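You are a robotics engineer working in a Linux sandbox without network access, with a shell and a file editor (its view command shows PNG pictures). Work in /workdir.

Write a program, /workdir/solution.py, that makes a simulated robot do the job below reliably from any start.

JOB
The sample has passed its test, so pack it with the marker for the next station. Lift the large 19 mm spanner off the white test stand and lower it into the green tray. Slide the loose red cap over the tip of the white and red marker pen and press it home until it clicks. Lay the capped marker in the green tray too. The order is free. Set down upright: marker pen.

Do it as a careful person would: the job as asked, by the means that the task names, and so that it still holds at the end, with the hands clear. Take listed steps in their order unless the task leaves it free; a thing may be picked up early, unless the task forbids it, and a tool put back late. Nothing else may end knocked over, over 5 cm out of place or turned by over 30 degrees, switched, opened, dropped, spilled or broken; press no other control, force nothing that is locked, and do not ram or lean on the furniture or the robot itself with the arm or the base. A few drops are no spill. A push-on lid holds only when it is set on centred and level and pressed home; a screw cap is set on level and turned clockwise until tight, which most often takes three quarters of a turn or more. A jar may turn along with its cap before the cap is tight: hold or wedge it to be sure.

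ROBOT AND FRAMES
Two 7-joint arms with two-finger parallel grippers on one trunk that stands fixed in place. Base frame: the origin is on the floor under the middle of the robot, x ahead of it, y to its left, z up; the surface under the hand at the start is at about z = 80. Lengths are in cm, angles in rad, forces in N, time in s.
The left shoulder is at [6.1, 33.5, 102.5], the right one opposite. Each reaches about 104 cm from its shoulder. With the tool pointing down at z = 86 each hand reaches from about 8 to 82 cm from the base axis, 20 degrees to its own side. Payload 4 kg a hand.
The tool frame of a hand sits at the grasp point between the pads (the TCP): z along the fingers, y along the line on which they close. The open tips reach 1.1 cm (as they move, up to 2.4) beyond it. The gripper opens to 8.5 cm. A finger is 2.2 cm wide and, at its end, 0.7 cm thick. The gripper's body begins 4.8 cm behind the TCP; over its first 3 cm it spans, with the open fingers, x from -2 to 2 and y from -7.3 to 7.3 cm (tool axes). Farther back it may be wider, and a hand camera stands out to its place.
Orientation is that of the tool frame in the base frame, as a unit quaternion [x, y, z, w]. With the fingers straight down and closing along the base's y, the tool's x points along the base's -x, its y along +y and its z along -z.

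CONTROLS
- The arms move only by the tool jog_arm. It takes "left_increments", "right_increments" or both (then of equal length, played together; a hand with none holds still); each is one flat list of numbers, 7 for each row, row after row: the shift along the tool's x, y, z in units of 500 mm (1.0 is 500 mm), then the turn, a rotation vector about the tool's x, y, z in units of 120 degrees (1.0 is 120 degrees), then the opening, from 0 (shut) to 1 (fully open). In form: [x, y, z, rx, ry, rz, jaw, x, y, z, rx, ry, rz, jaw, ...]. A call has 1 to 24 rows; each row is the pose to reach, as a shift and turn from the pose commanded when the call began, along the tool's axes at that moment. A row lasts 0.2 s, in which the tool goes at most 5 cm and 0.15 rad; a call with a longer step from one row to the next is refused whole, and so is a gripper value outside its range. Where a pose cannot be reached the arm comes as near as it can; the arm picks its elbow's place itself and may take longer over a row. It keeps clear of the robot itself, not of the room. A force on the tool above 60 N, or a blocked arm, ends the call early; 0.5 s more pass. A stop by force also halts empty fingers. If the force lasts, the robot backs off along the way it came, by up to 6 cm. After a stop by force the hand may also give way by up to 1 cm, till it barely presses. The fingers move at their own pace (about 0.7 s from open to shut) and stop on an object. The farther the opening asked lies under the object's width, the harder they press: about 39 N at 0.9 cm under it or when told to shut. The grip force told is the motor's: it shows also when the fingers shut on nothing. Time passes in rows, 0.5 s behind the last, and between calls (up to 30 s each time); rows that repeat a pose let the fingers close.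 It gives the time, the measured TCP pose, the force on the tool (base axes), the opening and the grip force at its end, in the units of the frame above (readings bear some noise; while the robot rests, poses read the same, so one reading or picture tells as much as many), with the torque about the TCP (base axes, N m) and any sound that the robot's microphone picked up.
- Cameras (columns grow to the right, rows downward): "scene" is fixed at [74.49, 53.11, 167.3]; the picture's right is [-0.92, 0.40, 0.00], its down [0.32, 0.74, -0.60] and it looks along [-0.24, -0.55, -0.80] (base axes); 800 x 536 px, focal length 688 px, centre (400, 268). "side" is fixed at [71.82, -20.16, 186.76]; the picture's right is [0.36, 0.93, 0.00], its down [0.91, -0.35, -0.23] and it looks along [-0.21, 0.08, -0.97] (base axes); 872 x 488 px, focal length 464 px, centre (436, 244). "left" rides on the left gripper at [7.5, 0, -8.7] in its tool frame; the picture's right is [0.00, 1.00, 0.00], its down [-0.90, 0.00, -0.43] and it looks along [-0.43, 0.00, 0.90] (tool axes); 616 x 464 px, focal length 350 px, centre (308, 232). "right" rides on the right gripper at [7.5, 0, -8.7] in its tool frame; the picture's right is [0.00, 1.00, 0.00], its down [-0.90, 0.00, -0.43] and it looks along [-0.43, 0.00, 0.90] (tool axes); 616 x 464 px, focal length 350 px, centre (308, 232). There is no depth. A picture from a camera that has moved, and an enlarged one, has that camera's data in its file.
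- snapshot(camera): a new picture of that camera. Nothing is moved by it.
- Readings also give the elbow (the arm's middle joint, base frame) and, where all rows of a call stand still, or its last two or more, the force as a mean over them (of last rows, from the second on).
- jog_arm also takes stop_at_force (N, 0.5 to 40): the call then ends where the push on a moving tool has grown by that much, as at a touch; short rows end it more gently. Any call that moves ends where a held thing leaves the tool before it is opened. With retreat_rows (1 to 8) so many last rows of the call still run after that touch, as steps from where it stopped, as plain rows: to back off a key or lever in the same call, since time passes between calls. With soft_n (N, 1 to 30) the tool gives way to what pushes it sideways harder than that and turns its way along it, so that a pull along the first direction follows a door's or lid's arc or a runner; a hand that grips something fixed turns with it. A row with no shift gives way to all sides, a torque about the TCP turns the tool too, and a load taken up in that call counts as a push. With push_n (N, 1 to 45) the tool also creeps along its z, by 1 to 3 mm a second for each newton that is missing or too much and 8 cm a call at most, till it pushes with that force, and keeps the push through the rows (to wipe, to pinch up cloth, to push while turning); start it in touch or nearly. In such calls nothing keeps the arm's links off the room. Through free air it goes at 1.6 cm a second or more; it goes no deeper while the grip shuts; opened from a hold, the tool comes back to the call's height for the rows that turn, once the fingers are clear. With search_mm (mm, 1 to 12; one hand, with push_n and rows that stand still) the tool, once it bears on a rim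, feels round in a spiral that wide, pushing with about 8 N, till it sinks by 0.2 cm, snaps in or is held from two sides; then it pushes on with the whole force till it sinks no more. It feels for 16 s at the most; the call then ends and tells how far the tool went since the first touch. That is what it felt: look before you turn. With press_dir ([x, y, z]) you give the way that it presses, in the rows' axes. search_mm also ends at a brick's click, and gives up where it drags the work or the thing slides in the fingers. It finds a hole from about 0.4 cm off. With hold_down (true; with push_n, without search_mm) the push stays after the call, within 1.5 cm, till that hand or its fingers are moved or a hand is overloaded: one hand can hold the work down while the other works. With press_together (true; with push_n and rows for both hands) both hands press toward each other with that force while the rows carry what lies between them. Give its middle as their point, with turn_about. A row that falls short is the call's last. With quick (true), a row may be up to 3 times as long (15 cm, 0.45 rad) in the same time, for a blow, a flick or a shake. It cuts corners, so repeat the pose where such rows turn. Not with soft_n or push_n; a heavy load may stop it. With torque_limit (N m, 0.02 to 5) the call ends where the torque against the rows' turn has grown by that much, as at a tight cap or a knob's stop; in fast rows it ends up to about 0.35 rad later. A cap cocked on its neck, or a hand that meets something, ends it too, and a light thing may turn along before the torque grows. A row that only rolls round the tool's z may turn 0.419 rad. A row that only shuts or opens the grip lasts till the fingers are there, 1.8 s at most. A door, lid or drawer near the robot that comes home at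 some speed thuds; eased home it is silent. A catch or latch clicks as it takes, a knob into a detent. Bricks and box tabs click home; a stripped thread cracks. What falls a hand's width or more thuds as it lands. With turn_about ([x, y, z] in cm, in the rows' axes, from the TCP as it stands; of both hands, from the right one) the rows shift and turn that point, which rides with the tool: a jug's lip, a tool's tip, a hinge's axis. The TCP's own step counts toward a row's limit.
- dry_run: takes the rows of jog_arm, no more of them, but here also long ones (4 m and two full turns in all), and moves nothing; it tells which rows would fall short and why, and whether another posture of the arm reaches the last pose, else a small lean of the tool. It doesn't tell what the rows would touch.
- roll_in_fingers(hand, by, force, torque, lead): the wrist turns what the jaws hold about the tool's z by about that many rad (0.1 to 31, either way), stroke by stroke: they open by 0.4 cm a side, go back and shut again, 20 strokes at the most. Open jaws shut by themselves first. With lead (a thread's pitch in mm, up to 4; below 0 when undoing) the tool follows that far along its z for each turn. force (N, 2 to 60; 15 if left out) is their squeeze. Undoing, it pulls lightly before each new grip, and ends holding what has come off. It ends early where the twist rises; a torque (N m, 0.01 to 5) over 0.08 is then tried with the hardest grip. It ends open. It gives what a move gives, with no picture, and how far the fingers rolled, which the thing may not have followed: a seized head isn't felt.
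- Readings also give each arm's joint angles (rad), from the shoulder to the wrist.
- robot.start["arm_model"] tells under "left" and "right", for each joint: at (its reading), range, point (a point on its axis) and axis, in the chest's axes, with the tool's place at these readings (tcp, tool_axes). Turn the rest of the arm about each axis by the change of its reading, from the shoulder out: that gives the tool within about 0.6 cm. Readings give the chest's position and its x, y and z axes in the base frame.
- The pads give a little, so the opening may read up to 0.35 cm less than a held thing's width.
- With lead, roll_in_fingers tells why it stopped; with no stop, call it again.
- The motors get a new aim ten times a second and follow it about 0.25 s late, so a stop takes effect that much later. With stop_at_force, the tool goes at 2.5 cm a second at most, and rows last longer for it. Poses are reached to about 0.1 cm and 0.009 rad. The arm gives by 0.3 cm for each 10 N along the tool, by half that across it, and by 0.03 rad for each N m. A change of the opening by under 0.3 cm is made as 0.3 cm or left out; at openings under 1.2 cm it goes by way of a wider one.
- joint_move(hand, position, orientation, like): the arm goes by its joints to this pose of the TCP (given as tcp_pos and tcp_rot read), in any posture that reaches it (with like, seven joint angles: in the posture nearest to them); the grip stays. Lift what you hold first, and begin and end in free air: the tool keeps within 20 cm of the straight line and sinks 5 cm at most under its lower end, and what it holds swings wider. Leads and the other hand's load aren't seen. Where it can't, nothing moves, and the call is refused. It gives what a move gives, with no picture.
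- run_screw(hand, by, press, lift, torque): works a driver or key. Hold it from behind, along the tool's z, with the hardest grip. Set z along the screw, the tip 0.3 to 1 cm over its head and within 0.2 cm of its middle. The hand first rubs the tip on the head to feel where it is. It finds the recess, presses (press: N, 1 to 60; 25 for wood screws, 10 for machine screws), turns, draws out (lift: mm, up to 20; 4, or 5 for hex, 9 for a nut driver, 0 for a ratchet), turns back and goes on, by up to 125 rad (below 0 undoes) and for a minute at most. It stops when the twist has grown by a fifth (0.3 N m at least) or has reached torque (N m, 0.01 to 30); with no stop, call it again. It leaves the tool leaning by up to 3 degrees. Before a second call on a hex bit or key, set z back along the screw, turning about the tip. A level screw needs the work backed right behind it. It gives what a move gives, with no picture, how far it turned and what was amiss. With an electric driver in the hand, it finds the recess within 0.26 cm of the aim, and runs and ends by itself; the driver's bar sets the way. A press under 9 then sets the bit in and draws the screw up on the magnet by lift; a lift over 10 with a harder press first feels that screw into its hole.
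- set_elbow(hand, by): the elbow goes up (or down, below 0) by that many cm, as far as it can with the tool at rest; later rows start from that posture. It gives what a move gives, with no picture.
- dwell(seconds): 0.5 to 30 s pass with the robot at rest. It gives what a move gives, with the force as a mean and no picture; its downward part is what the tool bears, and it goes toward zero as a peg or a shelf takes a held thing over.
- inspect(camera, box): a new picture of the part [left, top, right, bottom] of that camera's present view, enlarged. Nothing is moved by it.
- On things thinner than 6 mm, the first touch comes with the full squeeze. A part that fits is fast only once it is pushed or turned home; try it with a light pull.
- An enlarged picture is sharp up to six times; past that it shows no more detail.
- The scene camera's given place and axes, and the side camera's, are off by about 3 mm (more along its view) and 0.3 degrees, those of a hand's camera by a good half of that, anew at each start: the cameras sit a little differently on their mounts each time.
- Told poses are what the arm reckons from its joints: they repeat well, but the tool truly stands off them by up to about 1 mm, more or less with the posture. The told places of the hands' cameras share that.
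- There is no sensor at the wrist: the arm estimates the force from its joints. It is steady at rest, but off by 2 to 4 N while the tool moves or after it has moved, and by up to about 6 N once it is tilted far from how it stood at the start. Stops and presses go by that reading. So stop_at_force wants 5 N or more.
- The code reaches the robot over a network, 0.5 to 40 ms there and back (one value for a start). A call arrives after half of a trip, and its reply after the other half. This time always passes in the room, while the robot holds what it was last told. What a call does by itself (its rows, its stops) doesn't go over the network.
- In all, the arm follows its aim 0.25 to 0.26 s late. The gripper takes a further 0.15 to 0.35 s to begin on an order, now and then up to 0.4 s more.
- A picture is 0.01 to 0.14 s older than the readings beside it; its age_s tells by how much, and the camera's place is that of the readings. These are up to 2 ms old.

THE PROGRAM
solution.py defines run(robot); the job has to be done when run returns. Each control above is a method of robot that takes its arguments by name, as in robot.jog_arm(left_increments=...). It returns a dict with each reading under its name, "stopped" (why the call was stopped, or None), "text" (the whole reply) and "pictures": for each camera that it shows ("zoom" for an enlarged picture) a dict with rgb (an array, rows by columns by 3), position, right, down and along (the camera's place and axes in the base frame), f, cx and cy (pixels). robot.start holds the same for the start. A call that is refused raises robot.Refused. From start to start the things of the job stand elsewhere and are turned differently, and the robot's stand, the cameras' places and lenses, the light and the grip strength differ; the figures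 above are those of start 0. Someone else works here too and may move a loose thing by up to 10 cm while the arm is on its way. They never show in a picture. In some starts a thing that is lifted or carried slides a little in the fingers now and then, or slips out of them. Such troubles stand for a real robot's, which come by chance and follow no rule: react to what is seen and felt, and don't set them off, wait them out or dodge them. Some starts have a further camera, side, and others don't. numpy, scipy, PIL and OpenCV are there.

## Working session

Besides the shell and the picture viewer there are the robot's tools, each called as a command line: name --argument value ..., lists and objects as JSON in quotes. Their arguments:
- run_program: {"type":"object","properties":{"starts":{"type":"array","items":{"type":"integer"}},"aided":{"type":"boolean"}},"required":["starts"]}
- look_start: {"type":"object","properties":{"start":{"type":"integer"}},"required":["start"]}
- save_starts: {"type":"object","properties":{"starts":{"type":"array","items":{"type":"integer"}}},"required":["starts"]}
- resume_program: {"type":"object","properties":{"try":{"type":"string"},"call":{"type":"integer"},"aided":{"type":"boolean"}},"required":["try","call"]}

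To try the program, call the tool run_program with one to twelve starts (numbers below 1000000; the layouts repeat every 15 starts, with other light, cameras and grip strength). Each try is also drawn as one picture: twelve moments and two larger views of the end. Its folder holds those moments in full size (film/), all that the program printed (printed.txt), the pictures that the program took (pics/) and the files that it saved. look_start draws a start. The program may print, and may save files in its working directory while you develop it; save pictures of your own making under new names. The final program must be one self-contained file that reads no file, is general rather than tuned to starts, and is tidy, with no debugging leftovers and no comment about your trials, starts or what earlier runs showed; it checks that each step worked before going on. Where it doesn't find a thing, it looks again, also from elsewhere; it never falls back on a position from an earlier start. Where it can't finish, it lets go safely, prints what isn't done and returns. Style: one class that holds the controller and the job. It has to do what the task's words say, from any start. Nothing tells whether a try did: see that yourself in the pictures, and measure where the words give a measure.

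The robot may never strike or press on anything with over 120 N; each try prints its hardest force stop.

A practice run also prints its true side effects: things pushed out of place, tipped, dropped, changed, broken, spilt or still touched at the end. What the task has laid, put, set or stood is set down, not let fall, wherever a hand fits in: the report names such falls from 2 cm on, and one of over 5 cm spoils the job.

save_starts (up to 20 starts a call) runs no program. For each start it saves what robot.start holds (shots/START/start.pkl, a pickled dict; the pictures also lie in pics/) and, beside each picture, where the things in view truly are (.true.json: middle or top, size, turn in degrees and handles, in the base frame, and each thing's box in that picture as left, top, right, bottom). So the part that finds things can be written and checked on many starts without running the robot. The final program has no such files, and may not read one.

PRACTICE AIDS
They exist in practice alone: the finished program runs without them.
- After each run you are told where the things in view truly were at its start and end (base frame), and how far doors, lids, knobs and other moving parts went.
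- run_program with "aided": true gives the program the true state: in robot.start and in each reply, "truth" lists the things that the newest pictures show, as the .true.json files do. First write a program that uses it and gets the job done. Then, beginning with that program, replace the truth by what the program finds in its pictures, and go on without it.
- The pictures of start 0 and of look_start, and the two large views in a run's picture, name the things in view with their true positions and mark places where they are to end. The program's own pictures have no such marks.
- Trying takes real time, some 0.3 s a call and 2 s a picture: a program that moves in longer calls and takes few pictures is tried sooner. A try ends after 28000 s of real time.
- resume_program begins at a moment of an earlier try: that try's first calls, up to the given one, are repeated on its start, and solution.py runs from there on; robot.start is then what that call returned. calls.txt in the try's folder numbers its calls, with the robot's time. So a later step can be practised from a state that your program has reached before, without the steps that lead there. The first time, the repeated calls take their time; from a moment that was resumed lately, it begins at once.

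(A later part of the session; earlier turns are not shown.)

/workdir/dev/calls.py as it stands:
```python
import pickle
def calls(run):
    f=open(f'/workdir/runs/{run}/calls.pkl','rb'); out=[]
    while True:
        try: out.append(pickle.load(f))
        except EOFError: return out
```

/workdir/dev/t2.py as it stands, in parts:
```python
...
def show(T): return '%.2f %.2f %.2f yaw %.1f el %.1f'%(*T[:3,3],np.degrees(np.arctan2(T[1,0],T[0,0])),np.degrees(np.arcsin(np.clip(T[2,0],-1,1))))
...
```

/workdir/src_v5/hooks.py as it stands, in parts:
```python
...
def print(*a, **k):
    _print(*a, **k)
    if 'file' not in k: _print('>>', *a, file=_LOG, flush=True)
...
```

```bash
cd /workdir; ls shots | head -30; ls shots/0/pics; cat shots/0/pics/000_scene.true.json | head -120; ls runs | tail -30
```

```text
0
1
10
11
117
119
12
13
14
2
3
4
5
6
7
8
9
000_left.json
000_left.png
000_left.true.json
000_right.json
000_right.png
000_right.true.json
000_scene.json
000_scene.png
000_scene.true.json
000_side.json
000_side.png
000_side.true.json
{"time_s": 0.0, "things": [{"name": "spanner", "centre": [78.2, -27.9, 85.6], "size": [25.8, 4.1, 1.1], "yaw": -82.0, "tilt": 0, "foot_top_z": [85.0, 86.1], "box": [140, 151, 214, 261]}, {"name": "pass tray", "top": [56.3, 21.8, 80.4], "size": [26.4, 19.4], "yaw": 8.0}, {"name": "marker pen", "centre": [61.9, -6.9, 80.9], "size": [1.8, 1.8, 11.8], "yaw": -90.0, "tilt": 90, "foot_top_z": [79.8, 81.9], "box": [283, 268, 358, 300]}, {"name": "bottle cap", "centre": [65.2, -33.0, 88.8], "size": [2.4, 2.4, 1.8], "yaw": -123.0, "tilt": 0, "foot_top_z": [87.9, 89.7], "box": [235, 137, 251, 154]}, {"name": "bottle cap", "centre": [64.7, -38.0, 88.8], "size": [2.4, 2.4, 1.8], "yaw": -98.0, "tilt": 0, "foot_top_z": [87.9, 89.7], "box": [230, 116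, 246, 134]}, {"name": "marker cap", "centre": [55.9, -17.0, 82.2], "size": [1.8, 2.0, 4.4], "yaw": -90.0, "tilt": 0, "foot_top_z": [80.0, 84.4], "box": [326, 210, 340, 235]}, {"name": "nickel electrolyte bottle", "centre": [65.2, -33.0, 84.7], "size": [4.4, 4.4, 9.4], "yaw": -123.0, "tilt": 0, "foot_top_z": [80.0, 89.4], "box": [233, 141, 265, 191]}, {"name": "chrome electrolyte bottle", "centre": [64.7, -38.0, 84.7], "size": [4.4, 4.4, 9.4], "yaw": -98.0, "tilt": 0, "foot_top_z": [80.0, 89.4], "box": [228, 119, 259, 161]}, {"name": "pass tray", "centre": [56.3, 21.8, 83.0], "size": [27.0, 20.0, 6.0], "yaw": 8.0, "tilt": 0, "foot_top_z": [80.0, 86.0], "box": [305, 317, 564, 536]}, {"name": "water beaker", "centre": [64.0, -43.4, 83.1], "size": [5.4, 5.4, 6.2], "yaw": -138.0, "tilt": 0, "foot_top_z": [80.0, 86.2], "box": [219, 104, 256, 143]}, {"name": "test cell", "centre": [81.3, -30.4, 97.1], "handles": [[82.8, -30.4, 107.4]], "moves": "slides", "axis": [0.0, 0.0, 1.0], "now": -0.2, "shut_open": [-0.2, 0.4], "box": [90, 85, 161, 163]}, {"name": "balance knob", "centre": [72.4, -8.3, 86.5], "handles": [[71.9, -8.3, 86.5]], "moves": "turns", "axis": [0.99, -0.03, -0.13], "pivot": [72.8, -8.3, 86.4], "now": 0.0, "shut_open": [-120.0, 120.0], "box": [237, 274, 253, 288]}, {"name": "stop key", "centre": [73.7, 5.0, 87.9], "handles": [[73.5, 5.0, 87.9]], "moves": "slides", "axis": [0.99, -0.03, -0.13], "now": -0.0, "shut_open": [0.0, 0.2]}, {"name": "waste beaker", "centre": [63.5, -49.6, 83.1], "size": [5.4, 5.4, 6.2], "yaw": -140.0, "tilt": 0, "foot_top_z": [80.0, 86.2], "box": [213, 83, 249, 128]}, {"name": "rubber pad", "centre": [77.5, -28.8, 84.5], "size": [6.1, 6.1, 1.4], "yaw": -90.0, "tilt": 0, "foot_top_z": [83.8, 85.2], "box": [160, 186, 201, 220]}, {"name": "list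 key", "centre": [73.5, 1.3, 87.9], "handles": [[73.4, 1.3, 87.9]], "moves": "slides", "axis": [0.99, -0.03, -0.13], "now": -0.0, "shut_open": [0.0, 0.2]}]}034_start214
035_start229
035_start230
035_start231
035_start232
035_start233
035_start235
036_start300
036_start301
036_start302
036_start303
036_start304
036_start305
036_start306
036_start307
036_start308
036_start309
036_start310
036_start311
037_start302
038_start302
039_start302
040_start302
041_start302
042_start317
042_start320
042_start321
042_start323
042_start325
043_start321
```

View /workdir/start0/pics/000_scene.png

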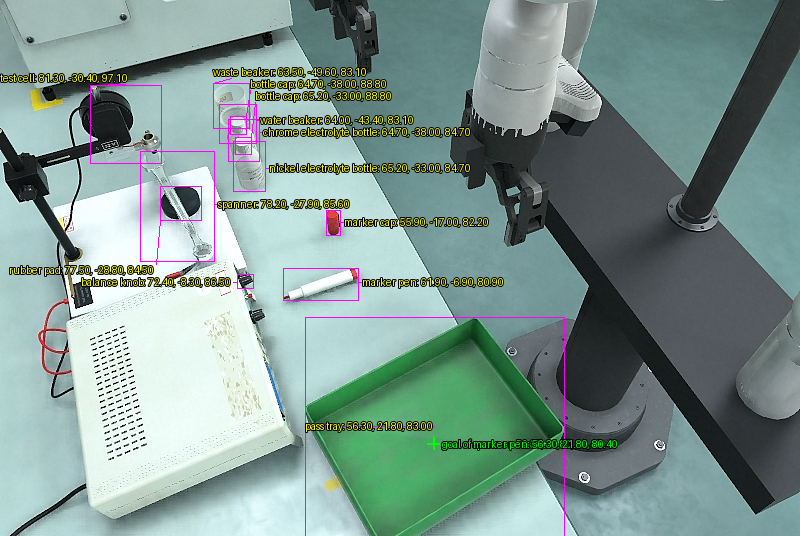

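```bash
cd /workdir; cat src/hooks.py; cat dev/t19.py; cat dev/inject.sh; cat src/x_drop.py; cat src/x_resume.py
```

```text
# ---------------- development hooks ----------------
import time as _time, traceback as _tb, pickle as _pickle
_LOG = open('log.txt', 'w'); _CALLS = open('calls.pkl', 'wb')
def _log(*a):
    print(*a, file=_LOG, flush=True)
def _show(T):
    return '(%.2f %.2f %.2f h%.1f e%.1f)' % (*T[:3, 3], np.degrees(np.arctan2(T[1, 0], T[0, 0])), np.degrees(np.arcsin(np.clip(T[2, 0], -1, 1))))
_TRUE = {}; _NAMES = {'marker': 'marker pen', 'pen': 'marker pen', 'cap': 'marker cap', 'spanner': 'spanner', 'tray': 'pass tray'}
class _Spy:
    def __init__(s, robot): s.r = robot; s.start = robot.start; s.Refused = robot.Refused; s.n = 0; s.t = 0; s.pics = 0
    def __getattr__(s, name):
        def call(**kw):
            s.n += 1
            try: reply = getattr(s.r, name)(**kw)
            except s.r.Refused as e: _log('   REFUSED', name, e); raise
            s.t = reply.get('time_s', s.t)
            if name in ('jog_arm', 'joint_move', 'dry_run'):
                _pickle.dump((s.n, name, kw, {k: v for k, v in reply.items() if k not in ('pictures', 'truth')}), _CALLS); _CALLS.flush()
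            if s.n > 520: raise SystemError('too many calls')
            if name in ('snapshot', 'inspect'):
                s.pics += 1
                for t in reply.get('truth') or []:
                    if 'centre' in t and t['name'] in _TRUE and ('bottle' in t['name'] and 'cap' not in t['name'] or 'beaker' in t['name'] or 'pad' in t['name']) and norm(np.subtract(t['centre'], _TRUE[t['name']][0])) > 0.12: _log('   !! MOVED', t['name'], _TRUE[t['name']], t['centre'], s.n)
                    if 'centre' in t: _TRUE[t['name']] = (t['centre'], t.get('yaw'), t.get('tilt'), s.n)
            extra = [l for l in reply['text'].split('\n') if l and not l.startswith(('left_', 'right_', 'chest', 'time_s', 'left joints allow', 'right joints allow', 'stops so far'))]
            opts = {k: v for k, v in kw.items() if 'increments' not in k}
            if name == 'jog_arm' and (extra or opts):
                h = 'left' if 'left_increments' in kw else 'right'
                _log('   #%d jog' % s.n, h, list(opts), reply[h + '_tcp_pos'], 'F', reply[h + '_contact_force'], 'w', reply[h + '_width'], ' | '.join(extra).replace('the force on the tool changed by as much as was asked','touch').split('; the commanded')[0][:170])
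            if name == 'dry_run' and 'short' in reply['text']: _log('   #%d dry' % s.n, __import__('re').sub(r'row [\d, ]+ \(', '(', reply['text'])[:130].replace('\n', ' | '))
            return reply
        return call
def _wrap(name, after):
    plain = getattr(Packer, name)
    def wrapped(self, *a, **k):
        t0 = _time.process_time()
        result = plain(self, *a, **k)
        _log('#%d %.0fs %s' % (self.robot.n, self.robot.t, name), after(self, result, *a, **k), 'cpu %.1f' % (_time.process_time() - t0))
        return result
    setattr(Packer, name, wrapped)
_LAST = []
_match = match
def match(name, poses, pictures, *a, **k):
    r = _match(name, poses, pictures, *a, **k)
    if len(poses) in (1, 3): _LAST.extend(np.round(r, 2).tolist())
    return r
def _scores():
    r = list(_LAST)[-7:]; _LAST.clear(); return r
_wrap('search', lambda s, r, name, pics, *a: f"{name} {_show(s.rests[name]) if r else 'NOT SEEN'} {_scores()} n{len(pics)} true {_TRUE.get(_NAMES[name])}")
_wrap('look_in_hand', lambda s, r, hand, *a: f"{hand} {r} grip {_show(s.grip[hand])} at {_show(s.held_pose(hand))} {_scores()} true {_TRUE.get(_NAMES[s.held[hand]])}")
_wrap('close_in', lambda s, r, hand, name, g, l: f"{hand} {name} " + ('None' if r is None else 'tool %s z %s in thing %s crowd %.2f' % (_show(r), np.round(r[:3, 2], 2), np.round((inv(s.rests[name]) @ r)[:3, 3], 2), s.crowding(hand, r[None], 4.0, name, True)[0])))
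_wrap('find_mouth', lambda s, r, hand: f"{_show(s.rests['cap'])} true {_TRUE.get('marker cap')}")
_hol = hollowness
def hollowness(c, p):
    r = _hol(c, p); _log('   hollow %.2f' % r, np.round(carried(inv(c), p['position'][None])[0])); return r
_wrap('pick', lambda s, r, hand, name, *a: f"{hand} {name} {r} " + (f"grip {_show(s.grip[hand])} w {s.now[hand + '_width']}" if r else ''))
_wrap('put', lambda s, r, hand, tray=False, *a: f"{hand} tray={tray} {r} " + ' '.join(f'{k}{_show(v)}' for k, v in s.rests.items()))
_wrap('meeting', lambda s, r: f"{_show(r[0])} right z {np.round((r[0] @ inv(s.grip['right']))[:3, 2], 2)} left z {np.round((r[0] @ r[1] @ inv(s.grip['left']))[:3, 2], 2)}")
_wrap('sight_joint', lambda s, r: f"{r} {np.round(s.cap_on_marker()[:3, 3], 2)} tilt {np.round(np.degrees(s.cap_on_marker()[1:3, 0]), 1)} L {_show(s.grip['left'])} R {_show(s.grip['right'])} {_scores()}")
_wrap('cap_marker', lambda s, r: '')
_wrap('check_tray', lambda s, r: f'face down {s.face_down}')
_wrap('seize', lambda s, r, hand, name, T: f"{hand} {name} {_show(T)} z {np.round(s.tool(hand)[:3, 2], 2)} F {s.now[hand + '_contact_force']} w {s.now[hand + '_width']}")
_wrap('survey', lambda s, r: (_pickle.dump({k: v for k, v in s.__dict__.items() if k in ('bare', 'field', 'pad', 'rests')}, open('map.pkl', 'wb')), f'pad {s.pad}')[1])
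_print = print
def print(*a, **k):
    _print(*a, **k)
    if 'file' not in k: _print('>>', *a, file=_LOG, flush=True)
def run(robot):
    spy = _Spy(robot)
    try: Packer(spy).work()
    except Exception: print(_tb.format_exc()[-1200:])
    print('calls', spy.n, 'pictures', spy.pics, 'time', spy.t)
exec(open('t17.py').read().split('def case')[0])
def likeness(a,b,grip,ta,tb,blur):
    grid=carried(grip,level_grid(0.05,0,np.array([[-13,-1.3],[13,1.3]]))[:,:,0])
    pixels=project(a,carried(ta,grid)); pixels[grid[...,0]<2]=np.nan
    e=[np.nan_to_num(sample(blurred(p,blur)[0] if blur else p['layers'][0],pixels)[...,2:]).reshape(-1,2) for p in(a,b)]
    o=[]
    for f in (lambda v:v, lambda v:v-v[v.any(axis=1)].mean(axis=0)*v.any(axis=1)[:,None]):
        u,v=[f(x).ravel() for x in e]; o.append(round(float(unit(u)@unit(v)),2))
    return o
own=lambda d:[x for x in d['pics'] if norm(x['position']-d['tool'][:3,3])<13 and x['rgb'].shape[:2]==(464,616) and x['f']<450]
print(D[10].keys())
for i in range(len(D)-1):
    a,b=D[i],D[i+1]
    if i==6 or a['hand']!=b['hand'] or not own(a) or not own(b) or abs(own(a)[0]['f']-own(b)[0]['f'])>1e-6 or (i>6 and gap_between(a['grip'],b['grip'])[0]>1): continue
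    A_,B_=prepared(own(a)[0]),prepared(own(b)[0])
    if i<6 or i%3==0: print(i,a['tilt'],b['tilt'],np.round(gap_between(a['tool'],b['tool'])),*[likeness(A_,B_,a['grip'],a['tool'],b['tool'],k) for k in(0,2)])
#!/bin/sh
# usage: inject.sh "{layout: [(name, hand, nth long carry, share), ...]}"
cd /workdir
python3 - "$1" <<'P'
import sys,pickle
sys.path.insert(0,'dev'); from t2 import truth
L=[truth(s)['pass tray']['centre'][:2]+truth(s)['spanner']['centre'][:2] for s in range(15)]
s=open('src/x_drop.py').read().replace('= PLAN','= '+sys.argv[1]).replace('= LAYOUTS','= '+repr([list(map(float,l)) for l in L]))
open('/tmp/x_drop.py','w').write(s)
P
dev/build.sh dev /tmp/x_drop.py

# ---------------- injected drops (practice only) ----------------
import os as _os
_PLAN = PLAN
_plain_follow = Packer.follow
_count = {}
def _follow(self, hand, path):
    name = self.held[hand]
    if name and len(path) > 6:
        key = (name, hand); _count[key] = _count.get(key, 0) + 1
        for n, h, k, share in _PLAN.get(self._layout, []):
            if (n, h, k) == (name, hand, _count[key]):
                cut = max(int(share * len(path)), 1)
                _plain_follow(self, hand, path[:cut])
                _log('   INJECT drop', name, _show(self.held_pose(hand)))
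                self.now = self.robot.jog_arm(**{hand + '_increments': [0, 0, 0, 0, 0, 0, 0.45] * 4})
                self.set_opening(hand, 0.0)
    _plain_follow(self, hand, path)
Packer.follow = _follow
_plain_survey = Packer.survey
_LAYOUTS = LAYOUTS
def _survey(self):
    _plain_survey(self)
    self._layout = int(np.argmin(norm(np.array(_LAYOUTS) - [*self.rests['tray'][:2, 3], *self.rests['spanner'][:2, 3]], axis=1)))
    _log('layout', self._layout, _os.getcwd())
Packer.survey = _survey

import glob as _glob, json as _json
from PIL import Image as _Image
def _pic(run, n, cam='*'):
    f = _glob.glob(f'/workdir/runs/{run}/pics/{n:03d}_{cam}.png')[0]
    c = _json.load(open(f[:-3] + 'json'))
    return prepared({**{k: np.array(v) if isinstance(v, list) else v for k, v in c.items()}, 'rgb': np.array(_Image.open(f).convert('RGB'))})
def run(robot):
    spy = _Spy(robot); now = robot.start
    spy.start = _pickle.load(open(f'/workdir/shots/{_RUN.split("start")[1]}/start.pkl', 'rb'))
    p = Packer(spy)
    names = sorted(f.split('/')[-1][:-4] for f in _glob.glob(f'/workdir/runs/{_RUN}/pics/*.png'))
    hands = [n for n in names if not n.startswith('000')][:4]
    p.sweep = lambda posts: [_pic(_RUN, int(n[:3]), n[4:]) for n in hands]
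    p.snapshot = lambda cam: [_pic(_RUN, int(n[:3]), cam) for n in names if n[4:] == cam][1]
    p.survey(); del p.sweep, p.snapshot
    p.survey = lambda: None
    p.now = now; p.opening = {h: min(now[h + '_width'], OPEN) for h in SIDE}
    try:
        _state(p); p.work()
    except Exception: print(_tb.format_exc()[-1200:])
    print('calls', spy.n, 'pictures', spy.pics, 'time', spy.t)
```

```bash
cd /workdir; grep -n "spanner" runs/042_start321/log.txt | cut -c1-220 | head -50; ls runs/043_start321; cat runs/043_start321/printed.txt | cut -c1-200 | head -60
```

```text
4:#14 19s search spanner (82.99 -27.62 85.65 h-81.8 e0.0) [0.25, 0.09, 0.13, 0.14] n6 true ([83.2, -27.9, 85.6], -82.0, 0, 14) cpu 10.2
31:#95 133s pick left spanner False  cpu 0.3
32:#100 142s search spanner (82.93 -28.15 85.65 h-82.1 e0.0) [0.29] n1 true ([83.2, -27.9, 85.6], -82.0, 0, 100) cpu 0.1
33:#102 144s search spanner (82.91 -28.12 85.65 h-82.2 e0.0) [0.31] n1 true ([83.2, -27.9, 85.6], -82.0, 0, 102) cpu 0.1
34:#102 144s close_in right spanner tool (81.99 -23.98 86.90 h95.0 e-9.6) z [ 0.29 -0.14 -0.95] in thing [-4.23 -0.36  1.25] crowd 0.43 cpu 0.3
36:#106 150s seize right spanner (82.91 -28.12 85.65 h-82.2 e0.0) z [ 0.29 -0.13 -0.95] F [-1.9, 0.7, 0.1] w 1.65 cpu 0.0
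38:#108 152s pick right spanner True grip (-4.04 0.00 1.97 h180.0 e8.7) w 1.65 cpu 1.2
44:#120 173s put right tray=False True tray(61.36 13.87 80.00 h68.0 e0.0) marker(66.93 -7.08 80.90 h0.6 e0.0) spanner(54.00 -13.00 80.50 h-90.0 e0.0) cpu 3.6
45:#125 182s search spanner (54.56 -12.63 80.50 h-89.6 e0.0) [0.25] n1 true ([54.4, -12.7, 80.5], -89.0, 0, 125) cpu 0.1
46:#127 184s search spanner (54.56 -12.31 80.50 h-89.6 e0.0) [0.25] n1 true ([54.4, -12.7, 80.5], -89.0, 0, 127) cpu 0.1
47:#127 184s close_in left spanner tool (54.56 -11.81 82.45 h-89.6 e0.0) z [-0. -0. -1.] in thing [-0.5  -0.    1.95] crowd 0.00 cpu 0.3
49:#131 190s seize left spanner (54.56 -12.31 80.50 h-89.6 e0.0) z [-0.01 -0.01 -1.  ] F [1.0, -0.8, 0.3] w 1.56 cpu 0.0
50:#132 191s pick left spanner True grip (0.54 0.00 2.00 h0.0 e0.3) w 1.56 cpu 0.8
70:#186 252s search spanner (60.24 37.09 80.90 h-70.3 e0.0) [0.29] n2 true ([60.5, 36.8, 80.9], -69.0, 0, 186) cpu 0.2
71:#186 252s put left tray=True True marker(66.93 -7.08 80.90 h0.6 e0.0) tray(60.95 35.89 80.00 h79.1 e0.0) spanner(60.24 37.09 80.90 h-70.3 e0.0) cpu 15.1
73:#191 260s search spanner (60.63 36.91 80.90 h-69.6 e0.0) [0.36] n1 true ([60.5, 36.8, 80.9], -69.0, 0, 191) cpu 0.1
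141:#348 459s search spanner (60.11 37.00 80.90 h-72.0 e0.0) [0.35] n1 true ([60.1, 36.8, 80.9], -72.0, 0, 348) cpu 0.1
calls.txt
film
film.png
pics
printed.txt
solution.py
[54.59, -11.82, 85.03] 1.56 [([54.6, -12.8, 83.0], 0), ([61.3, 13.9, 83.0], 0)]
[54.56, -11.86, 91.34] 1.56 [([54.5, -12.8, 88.9], 3), ([61.3, 13.9, 83.0], 0)]
[57.62, -7.69, 93.08] 1.56 [([57.6, -8.7, 90.6], 3), ([61.3, 13.9, 83.0], 0)]
[60.63, -1.34, 93.08] 1.56 [([60.6, -1.6, 89.3], 44), ([61.3, 13.9, 83.0], 0)]
[62.47, 6.32, 93.0] 1.56 [([62.5, 6.0, 89.3], 42), ([61.7, 17.8, 83.0], 0)]
[61.46, 12.88, 92.98] 1.56 [([61.4, 12.6, 89.2], 41), ([61.4, 24.0, 83.0], 0)]
[61.32, 14.63, 91.54] 1.56 [([61.4, 14.1, 87.9], 34), ([61.5, 26.2, 83.0], 0)]
```

```bash
cd /workdir; sed -n 124,140p runs/042_start321/calls.txt | cut -c1-200; tail -25 runs/043_start321/solution.py; sed -n 48,60p runs/042_start321/log.txt | cut -c1-200
```

```text
124 182.0 s jog_arm
125 182.0 s snapshot
126 184.1 s jog_arm
127 184.2 s snapshot
128 185.1 s jog_arm
129 187.6 s jog_arm
130 188.3 s jog_arm
131 189.7 s jog_arm
132 191.2 s jog_arm
133 193.6 s dry_run
134 198.5 s jog_arm
135 198.7 s dry_run
136 201.8 s jog_arm
137 201.9 s snapshot
138 202.0 s snapshot
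139 203.5 s dry_run
140 204.6 s jog_arm

import numpy as np
from scipy.spatial.transform import Rotation as R
ROWS=[0.00018104377852065312, 0.00018104377852068865, -0.03199897570705218, -2.855451454020988e-19, 7.847778332765107e-20, 0.0, 0.0, 0.00036208755704130623, 0.0003620875570413773, -0.06399795141410436, -2.855451454020988e-19, 7.847778332765107e-20, 0.0, 0.0, 0.0005431313355619949, 0.000543131335562066, -0.09599692712115654, -2.855451454020988e-19, 7.847778332765107e-20, 0.0, 0.0, 0.000724175114082648, 0.0007241751140826125, -0.12799590282820902, -2.855451454020988e-19, 7.847778332765107e-20, 0.0, 0.0, 0.0009052188926033011, 0.0009052188926033011, -0.1599948785352612, -2.855451454020988e-19, 7.847778332765107e-20, 0.0, 0.0, -0.02611610189047699, -0.019365276168693556, -0.16026244613217272, 2.8818244172024363e-05, 2.3443931577945453e-05, -0.004760726395095669, 0.0, -0.05313742267355728, -0.03963577122999027, -0.16053001372908426, 5.7402730668594575e-05, 4.717520769730682e-05, -0.009521452775780889, 0.0, -0.08015874345663758, -0.059906266291287126, -0.1607975813259961, 8.575202112239123e-05, 7.119267010029896e-05, -0.014282179127644259, 0.0, -0.10718006423971785, -0.08017676135258384, -0.1610651489229076, 0.00011386467707074744, 9.549516045235407e-05, -0.019042905436272458, 0.0, -0.13420138502279813, -0.10044725641388055, -0.16133271651981915, 0.0001417392599079632, 0.00012008152030372577, -0.02380363168724932, 0.0, -0.17195989827238098, -0.10992667222571641, -0.16159997923613445, 0.00017624550620347514, 0.00015121189652384618, -0.02975453939792978, 0.0, -0.2097184115219638, -0.11940608803755197, -0.1618672419524495, 0.00021037470443959565, 0.00018278174517524516, -0.0357054469678236, 0.0, -0.24747692477154662, -0.12888550384938768, -0.1621345046687648, 0.00024412404320211368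, 0.00021478880234215944, -0.04165635436874132, 0.0, -0.28523543802112944, -0.13836491966122338, -0.16240176738507983, 0.0002774907102031207, 0.0002472308034052574, -0.04760726157247606, 0.0, -0.32299395127071223, -0.14784433547305909, -0.16266903010139516, 0.00031047189213506, 0.00028010548292409633, -0.053558168550800395, 0.0, -0.360752464520295, -0.15732375128489465, -0.16293629281771047, 0.00034306477452460685, 0.00031341057451945645, -0.059509075275463605, 0.0, -0.3941447649365473, -0.15222032152253503, -0.16309634556690297, 0.0003688576126057671, 0.0003403630208124862, -0.0642698004535569, 0.0, -0.4275370653527995, -0.14711689176017542, -0.16325639831609579, 0.00039439869455768937, 0.00036758831823518063, -0.06903052543671914, 0.0, -0.4609293657690518, -0.14201346199781598, -0.1634164510652883, 0.0004196865773874183, 0.00039508530480478925, -0.07379125021044612, 0.0, -0.49432166618530404, -0.13691003223545622, -0.1635765038144811, 0.0004447198174083711, 0.00042285281797998185, -0.07855197476021976, 0.0, -0.5277139666015562, -0.13180660247309647, -0.1637365565636736, 0.00046949697019213536, 0.0004508896946220269, -0.08331269907150711, 0.0, -0.5278950046323869, -0.1319876405039271, -0.1317385967445628, 0.00046949697019213536, 0.0004508896946220273, -0.08331269907150705, 0.0]
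def pose(p,r):
    T=np.eye(4); T[:3,3]=p; T[:3,:3]=r.as_matrix(); return T
def run(robot):
    now=robot.start
    def tool(): return pose(now['left_tcp_pos'],R.from_quat(now['left_tcp_rot']))
    def show():
        t=robot.snapshot(camera='left').get('truth')
        print(now['left_tcp_pos'],now['left_width'],[(x['centre'],x['tilt']) for x in t if x['name'] in('spanner','pass tray') and 'centre' in x])
    rows=np.reshape(ROWS,(-1,7)); P=[tool()@pose(r[:3]*50,R.from_rotvec(r[3:6]*np.radians(120))) for r in rows]
    show()
    for i in range(0,len(P),4):
        S=[np.linalg.inv(tool())@p for p in P[i:i+4]]
        now=robot.jog_arm(left_increments=[float(v) for s in S for v in(*s[:3,3]/50,*R.from_matrix(s[:3,:3]).as_rotvec()/np.radians(120),0)])
        show()
   #129 jog left ['stop_at_force'] [54.52, -11.86, 82.38] F [1.4, -0.7, 0.8] w 4.05 
#131 190s seize left spanner (54.56 -12.31 80.50 h-89.6 e0.0) z [-0.01 -0.01 -1.  ] F [1.0, -0.8, 0.3] w 1.56 cpu 0.0
#132 191s pick left spanner True grip (0.54 0.00 2.00 h0.0 e0.3) w 1.56 cpu 0.8
#138 202s look_in_hand left True grip (0.52 0.00 2.29 h-0.0 e6.9) at (61.20 14.09 89.16 h-79.7 e-6.7) [] true ([61.2, 14.2, 87.9], -80.0, 36, 138) cpu 0.6
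#138 202s search tray (60.98 26.76 80.00 h74.6 e0.0) [0.12, 0.16, 0.11, 0.06, 0.11] n2 true ([61.4, 26.6, 83.0], 75.0, 0, 138) cpu 0.8
#147 211s search tray (60.88 26.75 80.00 h74.9 e0.0) [0.3, 0.3, 0.3, 0.3] n3 true ([61.4, 26.6, 83.0], 75.0, 0, 147) cpu 1.0
#153 220s look_in_hand left True grip (1.72 0.00 2.71 h-0.0 e19.2) at (61.20 25.80 89.15 h-73.3 e-12.6) [] true ([60.9, 26.8, 88.4], -74.0, 20, 153) cpu 0.6
#153 220s search tray (61.73 35.54 80.00 h78.1 e0.0) [0.19, 0.19, 0.19, 0.19, 0.1] n2 true ([61.5, 35.7, 83.0], 79.0, 0, 153) cpu 0.8
   #160 dry right hand would fall short: (row 22: joint 5, 7 at its end (1 is at the shoulder); short by 0.8 cm and 0.454 rad; another posture
   #161 dry right hand would fall short: (row 22: joint 5, 7 at its end (1 is at the shoulder); short by 0.9 cm and 0.454 rad; another posture
   #162 dry right hand would fall short: (row 22: joint 5, 7 at its end (1 is at the shoulder); short by 1.0 cm and 0.489 rad; another posture
   #163 dry right hand would fall short: (row 22: joint 5, 7 at its end (1 is at the shoulder); short by 1.0 cm and 0.489 rad; another posture
   #164 dry right hand would fall short: (row 22: joint 5, 7 at its end (1 is at the shoulder); short by 0.9 cm and 0.611 rad; another posture
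```

```bash
cd /workdir; cat dev/slips.py; grep -h "look_in_hand" runs/0[12345]*/log.txt | grep -v "true None" | awk '{print}' | wc -l; grep -l "Setback" runs/*/printed.txt | wc -l; grep -h "slipped" runs/0[2-4]*/printed.txt | sort | uniq -c
```

```text
import glob,os,sys,numpy as np
from calls import calls
for d in sorted(glob.glob('/workdir/runs/*/calls.pkl')):
    run=d.split('/')[-2]
    if run<(sys.argv[1] if len(sys.argv)>1 else '0'): continue
    out=[]; t0={}; w={'left':8,'right':8}; dist={}; last={}; mv={}
    for n,name,kw,r in calls(run):
        if name!='jog_arm': continue
        for h in ('left','right'):
            if h+'_increments' in kw:
                jaw=kw[h+'_increments'][-1]; p=np.array(r[h+'_tcp_pos'])
                if h in t0: dist[h]+=np.linalg.norm(p-last[h]); mv[h]+=1
                last[h]=p
                if jaw==0 and r[h+'_width']>1 and h not in t0: t0[h]=r['time_s']; dist[h]=0; mv[h]=0
                if jaw>0 and h in t0: out.append('%s ok %.0fs'%(h[0],r['time_s']-t0.pop(h)))
            if h in t0 and r[h+'_width']<0.8: out.append('%s SLIP %.1fs %.0fcm call%d'%(h[0],r['time_s']-t0.pop(h),dist[h],mv[h]))
    if any('SLIP' in o for o in out) : print(run,' | '.join(out))
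    else: print(run,'-',end='; ')
423
59
     15 Setback: the cap slipped out of the left hand.
     10 Setback: the marker slipped out of the right hand.
     25 Setback: the spanner slipped out of the left hand.
      8 Setback: the spanner slipped out of the right hand.
```

```bash
cd /workdir; cat > dev/exp_com.sh <<'S'
#!/bin/sh
# usage: exp_com.sh shift
cd /workdir
python3 - "$1" <<'P'
import sys
s=open('runs/043_start321/solution.py').read()
s=s.replace("    rows=np.reshape(ROWS","""    d=%s/50
    now=robot.jog_arm(left_increments=[v for k in range(1,11) for v in (d*min(k/3,1),0,max(k-3,0)/7*4.55/50,0,0,0,0.47)])
    now=robot.jog_arm(left_increments=[0,0,0,0,0,0,0.47])
    now=robot.jog_arm(left_increments=[0,0,0,0,0,0,0])
    print(now['time_s']); show()
    now=robot.jog_arm(left_increments=[v for k in range(1,6) for v in (0,0,-k*0.5/50,0,0,0,0)])
    rows=np.reshape(ROWS"""%sys.argv[1])
open('solution.py','w').write(s)
P
S
chmod +x dev/exp_com.sh; dev/exp_com.sh 1.64; tail -22 solution.py | cut -c1-200
```

```text
from scipy.spatial.transform import Rotation as R
ROWS=[0.00018104377852065312, 0.00018104377852068865, -0.03199897570705218, -2.855451454020988e-19, 7.847778332765107e-20, 0.0, 0.0, 0.00036208755704130623, 0.0003620875570413773, -0.06399795141410436
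def pose(p,r):
    T=np.eye(4); T[:3,3]=p; T[:3,:3]=r.as_matrix(); return T
def run(robot):
    now=robot.start
    def tool(): return pose(now['left_tcp_pos'],R.from_quat(now['left_tcp_rot']))
    def show():
        t=robot.snapshot(camera='left').get('truth')
        print(now['left_tcp_pos'],now['left_width'],[(x['centre'],x['tilt']) for x in t if x['name'] in('spanner','pass tray') and 'centre' in x])
    d=1.64/50
    now=robot.jog_arm(left_increments=[v for k in range(1,11) for v in (d*min(k/3,1),0,max(k-3,0)/7*4.55/50,0,0,0,0.47)])
    now=robot.jog_arm(left_increments=[0,0,0,0,0,0,0.47])
    now=robot.jog_arm(left_increments=[0,0,0,0,0,0,0])
    print(now['time_s']); show()
    now=robot.jog_arm(left_increments=[v for k in range(1,6) for v in (0,0,-k*0.5/50,0,0,0,0)])
    rows=np.reshape(ROWS,(-1,7)); P=[tool()@pose(r[:3]*50,R.from_rotvec(r[3:6]*np.radians(120))) for r in rows]
    show()
    for i in range(0,len(P),4):
        S=[np.linalg.inv(tool())@p for p in P[i:i+4]]
        now=robot.jog_arm(left_increments=[float(v) for s in S for v in(*s[:3,3]/50,*R.from_matrix(s[:3,:3]).as_rotvec()/np.radians(120),0)])
        show()
```

resume_program --try "042_start321" --call 128 --aided true

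```text
start 321: the program ran to its end; ended at 199 s after 18 calls; force stops 0; side effects: marker/cap tipped; spanner was dropped, not set down; picture: runs/044_start321/film.png
truly, at the start (base frame, cm): spanner middle [83.2, -27.9, 85.6], turned -82.0 degrees; pass tray top [61.3, 13.9, 80.4], turned 68.0 degrees; marker pen middle [66.9, -6.9, 80.9], turned -90.0 degrees; pass tray middle [61.3, 13.9, 83.0], turned 68.0 degrees; marker cap middle [60.9, -17.0, 82.2], turned -90.0 degrees; bottle cap middle [70.2, -33.0, 88.8], turned -123.0 degrees; bottle cap middle [69.7, -38.0, 88.8], turned -98.0 degrees; stop key middle [78.7, 5.0, 87.9], slid to -0.0 (shut 0.0, open 0.2); nickel electrolyte bottle middle [70.2, -33.0, 84.7], turned -123.0 degrees; save key middle [78.4, 5.0, 85.7], slid to -0.0 (shut 0.0, open 0.2); list key middle [78.5, 1.3, 87.9], slid to -0.0 (shut 0.0, open 0.2); start key middle [78.3, 3.1, 85.7], slid to -0.0 (shut 0.0, open 0.2)
truly, at the end (base frame, cm): spanner middle [57.4, -6.3, 83.8], turned -59.0 degrees; pass tray top [61.2, 13.8, 80.4], turned 68.0 degrees; marker pen middle [66.9, -6.9, 80.9], turned -90.0 degrees; pass tray middle [61.2, 13.8, 83.0], turned 68.0 degrees; marker cap middle [61.8, 3.6, 81.2], turned 158.0 degrees; left tilt foot middle [78.4, 15.5, 81.9], turned to -0.0 degrees (shut 0.0, open 95.0); start key middle [78.3, 3.1, 85.7], slid to -0.0 (shut 0.0, open 0.2); mode key middle [78.3, 1.3, 85.7], slid to -0.0 (shut 0.0, open 0.2); end point knob middle [77.5, -1.9, 86.3], turned to 0.0 degrees (shut -60.0, open 60.0); bottle cap middle [69.7, -38.0, 88.8], turned -98.0 degrees; bottle cap middle [70.2, -33.0, 88.8], turned -123.0 degrees; reset button middle [77.4, -5.7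, 86.0], slid to -0.0 (shut 0.0, open 0.2); balance knob middle [77.4, -8.3, 86.5], turned to 0.0 degrees (shut -120.0, open 120.0); chrome electrolyte bottle middle [69.7, -38.0, 84.7], turned -98.0 degrees; nickel electrolyte bottle middle [70.2, -33.0, 84.7], turned -123.0 degrees; water beaker middle [69.0, -43.4, 83.1], turned -138.0 degrees
truly, parts that move: stop key slides from 0 (shut) to 2 (open) mm: -0 at the start, -0 to -0 on the way, -0 at the end; save key slides from 0 (shut) to 2 (open) mm: -0 at the start, -0 to -0 on the way, -0 at the end; list key slides from 0 (shut) to 2 (open) mm: -0 at the start, -0 to -0 on the way, -0 at the end; start key slides from 0 (shut) to 2 (open) mm: -0 at the start, -0 to -0 on the way, -0 at the end; mode key slides from 0 (shut) to 2 (open) mm: -0 at the start, -0 to -0 on the way, -0 at the end; end point knob turns from -60 (shut) to 60 (open) degrees: 0 at the start, 0 to 0 on the way, 0 at the end; left tilt foot turns from 0 (shut) to 95 (open) degrees: -0 at the start, -0 to -0 on the way, -0 at the end; balance knob turns from -120 (shut) to 120 (open) degrees: 0 at the start, 0 to 0 on the way, 0 at the end
189.7
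[54.52, -13.47, 82.48] 1.56 [([54.5, -12.7, 80.5], 0), ([61.3, 13.9, 83.0], 0)]
[54.44, -13.46, 84.94] 1.56 [([54.4, -12.7, 83.0], 0), ([61.3, 13.9, 83.0], 0)]
[54.47, -13.47, 91.39] 1.56 [([54.5, -12.7, 89.0], 0), ([61.3, 13.9, 83.0], 0)]
[57.29, -9.5, 92.94] 1.56 [([57.3, -8.8, 90.5], 0), ([61.3, 13.9, 83.0], 0)]
[60.24, -3.37, 93.1] 0.0 [([57.4, -6.3, 83.8], 16), ([61.2, 13.8, 83.0], 0)]
[62.02, 4.61, 93.16] 0.0 [([57.4, -6.3, 83.8], 16), ([61.2, 13.8, 83.0], 0)]
[61.15, 11.38, 93.14] 0.0 [([57.4, -6.3, 83.8], 16), ([61.2, 13.8, 83.0], 0)]
[60.84, 12.93, 91.58] 0.0 [([57.4, -6.3, 83.8], 16), ([61.2, 13.8, 83.0], 0)]
```

```bash
cd /workdir; cp dev/final_c.py solution.py
cat dev/t17.py; echo ------; cat dev/t18.py; echo -----; cat dev/t16.py; echo ----; cat dev/t2.py
```

```text
# scores of big-swing hypotheses against the known grip
from stub import *
from multiprocessing import Pool
from PIL import Image
D=pickle.load(open('inhand.pkl','rb'))
def pic(f):
    c=json.load(open(f[:-3]+'json')); return {**{k:np.array(v) if isinstance(v,list) else v for k,v in c.items()},'rgb':np.array(Image.open(f).convert('RGB'))}
p0=stub('042_start321'); p0.first_pictures['left']=prepared(pic('/workdir/runs/042_start321/pics/000_left.png'))
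import calls as C
r=C.calls('042_start321')
st=pickle.load(open('/workdir/shots/6/start.pkl','rb'))
E_=[]
mount=None
for n,tilt in((157,0),(159,3),(162,3),(164,44),(166,42),(168,41),(170,34)):
    x=pic(f'/workdir/runs/043_start321/pics/{n}_left.png'); X_=prepared(x)
    cam=pose(x['position']); cam[:3,:3]=X_['axes']
    if mount is None:
        c=[c for c in r if c[0]==132][0][3]; mount=inv(cam)@pose(c['left_tcp_pos'],Rotation.from_quat(c['left_tcp_rot']).as_rotvec())
    E_.append(dict(hand='left',tool=cam@mount,grip=pose((.54,0,2.0))@turned(X,180),pics=[x],tilt=tilt))
pickle.dump(E_,open('swing.pkl','wb'))
D=E_+D
def case(i):
    d=D[i]; h=d['hand']; pics=[prepared(x) for x in d['pics'] if norm(x['position']-d['tool'][:3,3])<13]
    if not pics: return None
    guess=d['tool']@d['grip']; across=d['tool'][:3,1]
    pads=guess@pose(carried(inv(d['grip']),PINCH[None])[0,0]*X); pads[:3,1:3]=np.column_stack([across,np.cross(pads[:3,0],across)])
    t=time.process_time()
    piv,sl,dp=np.array(list(product(range(-60,61,4),np.arange(-3,3.1,.5),(-.5,0,.5)))).T
    G=pads@pose(np.outer(dp,Z))@turned(Y,piv)@pose(np.outer(sl,X))@inv(pads)@guess
    s=match('spanner',G,pics,0.15); t=time.process_time()-t
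    near=abs(piv)<=12; far=abs(piv)>=24
    k=np.where(far,s,-1).argmax()
    return i,len(E_)>i,d['tilt'],round(float(s[near].max()),2),round(float(s[k]),2),int(piv[k]),float(sl[k]),round(float(d['grip'][0,3]),1),round(t,2)
if __name__=='__main__':
    with Pool(4) as pool: R=[r for r in pool.map(case,range(len(D))) if r]
    for r in R[:7]: print(r)
    print(len(R)); 
    for r in sorted(R[7:],key=lambda r:-(r[4]-r[3]))[:12]: print(r)
    print(np.percentile([r[3] for r in R[7:]],[0,5,25,50,75]))
------
exec(open('t17.py').read().split('def case')[0])
def case(i):
    d=D[i]; h=d['hand']; pics=[prepared(x) for x in d['pics'] if norm(x['position']-d['tool'][:3,3])<13]
    if not pics: return None
    tool,grip=d['tool'],d['grip']
    piv,sl,sd=np.array(list(product(range(-60,61,4),np.arange(-3,3.1,.5),(-.08,0,.08)))).T
    g=pose(PINCH+np.outer(sd,Y))@turned(Y,piv)@pose(-PINCH)@grip@pose(np.outer(sl,X))
    e=evidence('spanner',tool@g,pics[0],float(sys.argv[1]))
    vis=np.isfinite(e)&(carried(g,OUTLINES['spanner'][0])[...,0]>1.5)
    s=np.where(vis,e,0).sum(axis=1)/(vis.sum(axis=1)+float(sys.argv[2]))
    near=abs(piv)<=12; far=abs(piv)>=24
    k=np.where(far,s,-1).argmax()
    return i,d['tilt'],round(float(s[near].max()),2),round(float(s[k]),2),int(piv[k]),float(sl[k]),round(float(d['grip'][0,3]),1),int(piv[s.argmax()])
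if __name__=='__main__':
    with Pool(4) as pool: R=[r for r in pool.map(case,range(len(D))) if r]
    for r in R[:7]: print(r)
    print(len(R)); 
    for r in sorted(R[7:],key=lambda r:-(r[3]-r[2]))[:9]: print(r)
    print(np.percentile([r[2] for r in R[7:]],[0,5,25,50,75]))
-----
# how the new term bears on the poses at which earlier runs paused
from stub import *
import re
def calls(f):
    with open(f,'rb') as h:
        while True:
            try: yield pickle.load(h)
            except EOFError: return
p=stub('035_start229'); n=0
for f in sorted(glob.glob('/workdir/runs/*/calls.pkl')):
    if f.split('/')[-2]<'019': continue
    o=[]
    for c in calls(f):
        if c[1]!='jog_arm': continue
        h='left' if 'left_increments' in c[2] else 'right'; r=c[3]; n+=1
        T=pose(r[h+'_tcp_pos'],Rotation.from_quat(r[h+'_tcp_rot']).as_rotvec())
        l=p.posture(h,T)[3]
        if l>0.45: o.append('%d%s%.2f'%(c[0],h[0],l))
    if o: print(f.split('/')[-2],len(o),*o[::max(len(o)//6,1)])
print(n)
----
import sys,time,json,glob; sys.path.insert(0,'/workdir/dev')
exec(open('/workdir/src/a_head.py').read())
import pics as PP
def truth(s):
    out={}
    for f in glob.glob(f'/workdir/shots/{s%15}/pics/*.true.json'):
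        for t in json.load(open(f))['things']:
            if 'centre' in t: out[t['name']]=t
            elif t['name']=='pass tray': out.setdefault('pass tray',dict(t,centre=t['top']))
    return out
def show(T): return '%.2f %.2f %.2f yaw %.1f el %.1f'%(*T[:3,3],np.degrees(np.arctan2(T[1,0],T[0,0])),np.degrees(np.arcsin(np.clip(T[2,0],-1,1))))
def load(run):
    out=[];seen=set()
    for x in PP.run(run):
        k=tuple(np.round(x['position'],1))+(round(x['f']),)
        if k not in seen: seen.add(k); out.append(prepared(x))
    return out
if __name__=='__main__':
  for s in map(int,sys.argv[2:]):
    pcs=load(f'009_start{s}'); tr=truth(s)
    print('start',s,len(pcs))
    for name,key in (('cap','marker cap'),('marker','marker pen'),('tray','pass tray'),('spanner','spanner')):
        if name[0] not in sys.argv[1]: continue
        t0=time.time()
        if name=='cap': G=[pose(b)@turned(Y,-90) for b in patches(pcs,RED,82.2)]; sp=(0,.4,.4,0,0,0); reach=.4
        if name=='marker': G=[pose(b)@turned(Z,a)@pose((5.5,0,0)) for b in patches(pcs,RED,80.9) for a in range(0,360,5)]; sp=(.4,.4,0,0,0,3); reach=.4
        if name=='tray': G=[pose((b[0],b[1],80))@turned(Z,a) for b in patches(pcs,GREEN,83) for a in range(0,180,15)]; sp=(2.5,2.5,0,0,0,8); reach=2
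        if name=='spanner': G=[g for h in (80.8,82.5,84.2,85.9) for g in spanner_guesses(pcs,h)]; sp=(.4,.3,.5,0,0,1.5); reach=.3
        G=np.array(G); t1=time.time()
        sc=match(name,G,pcs,reach); t2=time.time()
        keep=[]
        for i in np.argsort(-sc):
            if all(norm(G[i][:3,3]-G[k][:3,3])>5 or abs(G[i][:3,0]@G[k][:3,0])<.8 for k in keep): keep.append(i)
            if len(keep)==3: break
        print(' ',name,len(G),'true',*[tr.get(key,{}).get(k) for k in('centre','yaw')],'t %.1f %.1f'%(t1-t0,t2-t1))
        for i in keep[:2]:
            t0=time.time(); T=fit(name,G[i],pcs,sp,reach)
            print('     %.2f'%sc[i],show(T),'%.2f'%match(name,T[None],pcs)[0],np.round([match(name,T[None],[x])[0] for x in pcs],2),'%.1fs'%(time.time()-t0))
def draw(x,items,crop=None,k=2):
    im=cv2.resize(x['rgb'],None,fx=k,fy=k,interpolation=cv2.INTER_CUBIC); allp=[]
    for name,T in items:
        pts=OUTLINES[name][0]
        if name in ROUND:
            eye=carried(inv(T),x['position'][None])[0]; T=T@pose(turn=np.arctan2(-eye[1],eye[2])*X); pts=pts*np.where(np.isclose(pts[:,0],np.clip(eye[0],ROUND[name][0][0],ROUND[name][-1][1]))[:,None],(1,1,-1),1)
        for u in project(x,carried(T,pts)):
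            if np.isfinite(u).all(): cv2.circle(im,tuple(int(round(v)) for v in (u+.5)*k-.5),2,(0,0,255) if name!='cap' else (255,255,0),-1); allp.append(u)
    if crop and allp:
        c=(np.min(allp,0)+np.max(allp,0))/2*k; h=crop*k
        im=cv2.getRectSubPix(im,(int(2*h),int(2*h)),tuple(map(float,c)))
    return im
def pic(run,n): return prepared(PP.load(glob.glob(f'/workdir/runs/{run}/pics/{n:03d}_*.png')[0]))
```

```bash
cd /workdir/dev; cat stub.py; cat calls.py; cat t15.py; ls ../runs/042_start321/pics | sed -n 1,200p | tr '\n' ' '; nproc
```

```text
import sys,pickle,json,glob,time
sys.path.insert(0,'/workdir/dev')
from t2 import *
exec(open('/workdir/src/b_job.py').read())
class FakeRobot:
    class Refused(Exception): pass
    def __init__(s,start): s.start=pickle.load(open(f'/workdir/shots/{start%15}/start.pkl','rb'))
    def dry_run(s,**k): return {'text':''}
def stub(run):
    s=int(run.split('start')[1])
    p=Packer(FakeRobot(s)); p.now=dict(p.now)
    p.__dict__.update(pickle.load(open(f'/workdir/runs/{run}/map.pkl','rb')))
    filled=p.field<0; p.field=ndimage.distance_transform_edt(~filled)-ndimage.distance_transform_edt(filled)+filled-.5 # signed
    cells=level_grid(1.0,BENCH)[:,:,0]
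    p.front=cells[np.argmax(p.bare.sum(axis=1)>15),0,0]
    return p
def settool(p,hand,T):
    p.now[hand+'_tcp_pos']=T[:3,3].tolist(); p.now[hand+'_tcp_rot']=Rotation.from_matrix(T[:3,:3]).as_quat().tolist()
def toolof(p,hand,x):
    f=p.first_pictures[hand]; a=pose(x['position']); a[:3,:3]=x['axes']; b=pose(f['position']); b[:3,:3]=f['axes']
    return a@inv(b)@p.first_tools[hand]
import pickle
def calls(run):
    f=open(f'/workdir/runs/{run}/calls.pkl','rb'); out=[]
    while True:
        try: out.append(pickle.load(f))
        except EOFError: return out
from stub import *
def inward(p,hand,tools):
    arm=backed(tools,HAND)[...,:3,3]-p.shoulder[hand]; st=norm(arm,axis=-1,keepdims=True); line=unit(arm)
    c=np.clip((FOREARM**2+st**2-UPPER_ARM**2)/(2*FOREARM*st),-1,1); up=unit(Z-line*line[...,2:]); s=np.sqrt(1-c*c)
    return ((-line*s-up*c)*tools[...,:3,2]).sum(axis=-1)
plain=Packer.strain
runs={}
for f in sorted(glob.glob('/workdir/runs/*/map.pkl')):
    r=f.split('/')[-2]
    if r>'017': runs[int(r.split('start')[1])%15]=r
for lay in sorted(runs)[::2]:
    p=stub(runs[lay])
    for mode in('stand','lie'):
        if mode=='lie': p.rests['cap']=pose((55,-5,80.9))
        t,c=p.grasps('cap'); 
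        if mode=='stand': c=c+p.strain('left',t)
        p.held['left']='cap'; settool(p,'left',t[c.argmin()]); p.note_grip('left',p.rests.pop('cap'))
        if mode=='stand':
            t,c=p.grasps('marker'); c=c+p.strain('right',t); p.held['right']='marker'; settool(p,'right',t[c.argmin()]); p.note_grip('right',p.rests.pop('marker'))
        for k in(0,1):
            Packer.strain=(lambda s,h,T:plain(s,h,T)+np.maximum((-0.1-inward(s,h,T))/0.2,0)**2) if k else plain
            m,roll=p.meeting(); R=m@inv(p.grip['right']); L=m@roll@pose((CAP_HOME+3,0,0))@inv(p.grip['left'])
            print(lay,mode,k,'at',m[:3,3].round(),'axis',m[:3,0].round(1),'roll %.0f'%np.degrees(np.arctan2(roll[2,1],roll[1,1])),*['%s z%s st%.0f b%.1f r%.1f in%.2f s%.1f'%(h[0],T[:3,2].round(1),*p.posture(h,T)[:3],inward(p,h,T),plain(p,h,T)) for h,T in(('left',L),('right',R))])
        Packer.strain=plain
000_left.json 000_left.png 000_right.json 000_right.png 000_scene.json 000_scene.png 000_side.json 000_side.png 005_left.json 005_left.png 008_left.json 008_left.png 013_right.json 013_right.png 016_right.json 016_right.png 017_scene.json 017_scene.png 018_side.json 018_side.png 022_left.json 022_left.png 024_left.json 024_left.png 039_left.json 039_left.png 042_left.json 042_left.png 046_left.json 046_left.png 049_zoom.json 049_zoom.png 054_left.json 054_left.png 057_left.json 057_left.png 062_left.json 062_left.png 065_zoom.json 065_zoom.png 070_left.json 070_left.png 073_left.json 073_left.png 077_left.json 077_left.png 080_zoom.json 080_zoom.png 085_left.json 085_left.png 088_left.json 088_left.png 092_left.json 092_left.png 095_zoom.json 095_zoom.png 100_left.json 100_left.png 103_left.json 103_left.png 106_left.json 106_left.png 110_zoom.json 110_zoom.png 117_right.json 117_right.png 119_right.json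 119_right.png 126_right.json 126_right.png 131_right.json 131_right.png 146_left.json 146_left.png 149_left.json 149_left.png 160_left.json 160_left.png 161_right.json 161_right.png 164_right.json 164_right.png 167_right.json 167_right.png 171_right.json 171_right.png 176_left.json 176_left.png 177_right.json 177_right.png 181_right.json 181_right.png 184_right.json 184_right.png 195_right.json 195_right.png 201_left.json 201_left.png 202_right.json 202_right.png 212_left.json 212_left.png 213_zoom.json 213_zoom.png 218_zoom.json 218_zoom.png 222_left.json 222_left.png 225_left.json 225_left.png 228_left.json 228_left.png 233_right.json 233_right.png 237_right.json 237_right.png 240_right.json 240_right.png 245_zoom.json 245_zoom.png 249_left.json 249_left.png 251_left.json 251_left.png 257_left.json 257_left.png 260_left.json 260_left.png 264_left.json 264_left.png 267_zoom.json 267_zoom.png 270_left.json 270_left.png 272_left.json 272_left.png 280_left.json 280_left.png 283_left.json 283_left.png 286_left.json 286_left.png 289_zoom.json 289_zoom.png 292_left.json 292_left.png 294_left.json 294_left.png 301_left.json 301_left.png 304_left.json 304_left.png 307_left.json 307_left.png 310_zoom.json 310_zoom.png 314_left.json 314_left.png 316_left.json 316_left.png 323_left.json 323_left.png 326_left.json 326_left.png 329_left.json 329_left.png 333_zoom.json 333_zoom.png 336_left.json 336_left.png 338_left.json 338_left.png 344_left.json 344_left.png 347_left.json 347_left.png 351_left.json 351_left.png 354_zoom.json 354_zoom.png 357_left.json 357_left.png 359_left.json 359_left.png 363_left.json 363_left.png 367_left.json 367_left.png 370_left.json 370_left.png 373_zoom.json 373_zoom.png 376_left.json 376_left.png 378_left.json 378_left.png 386_zoom.json 386_zoom.png 389_left.json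 389_left.png 2
```

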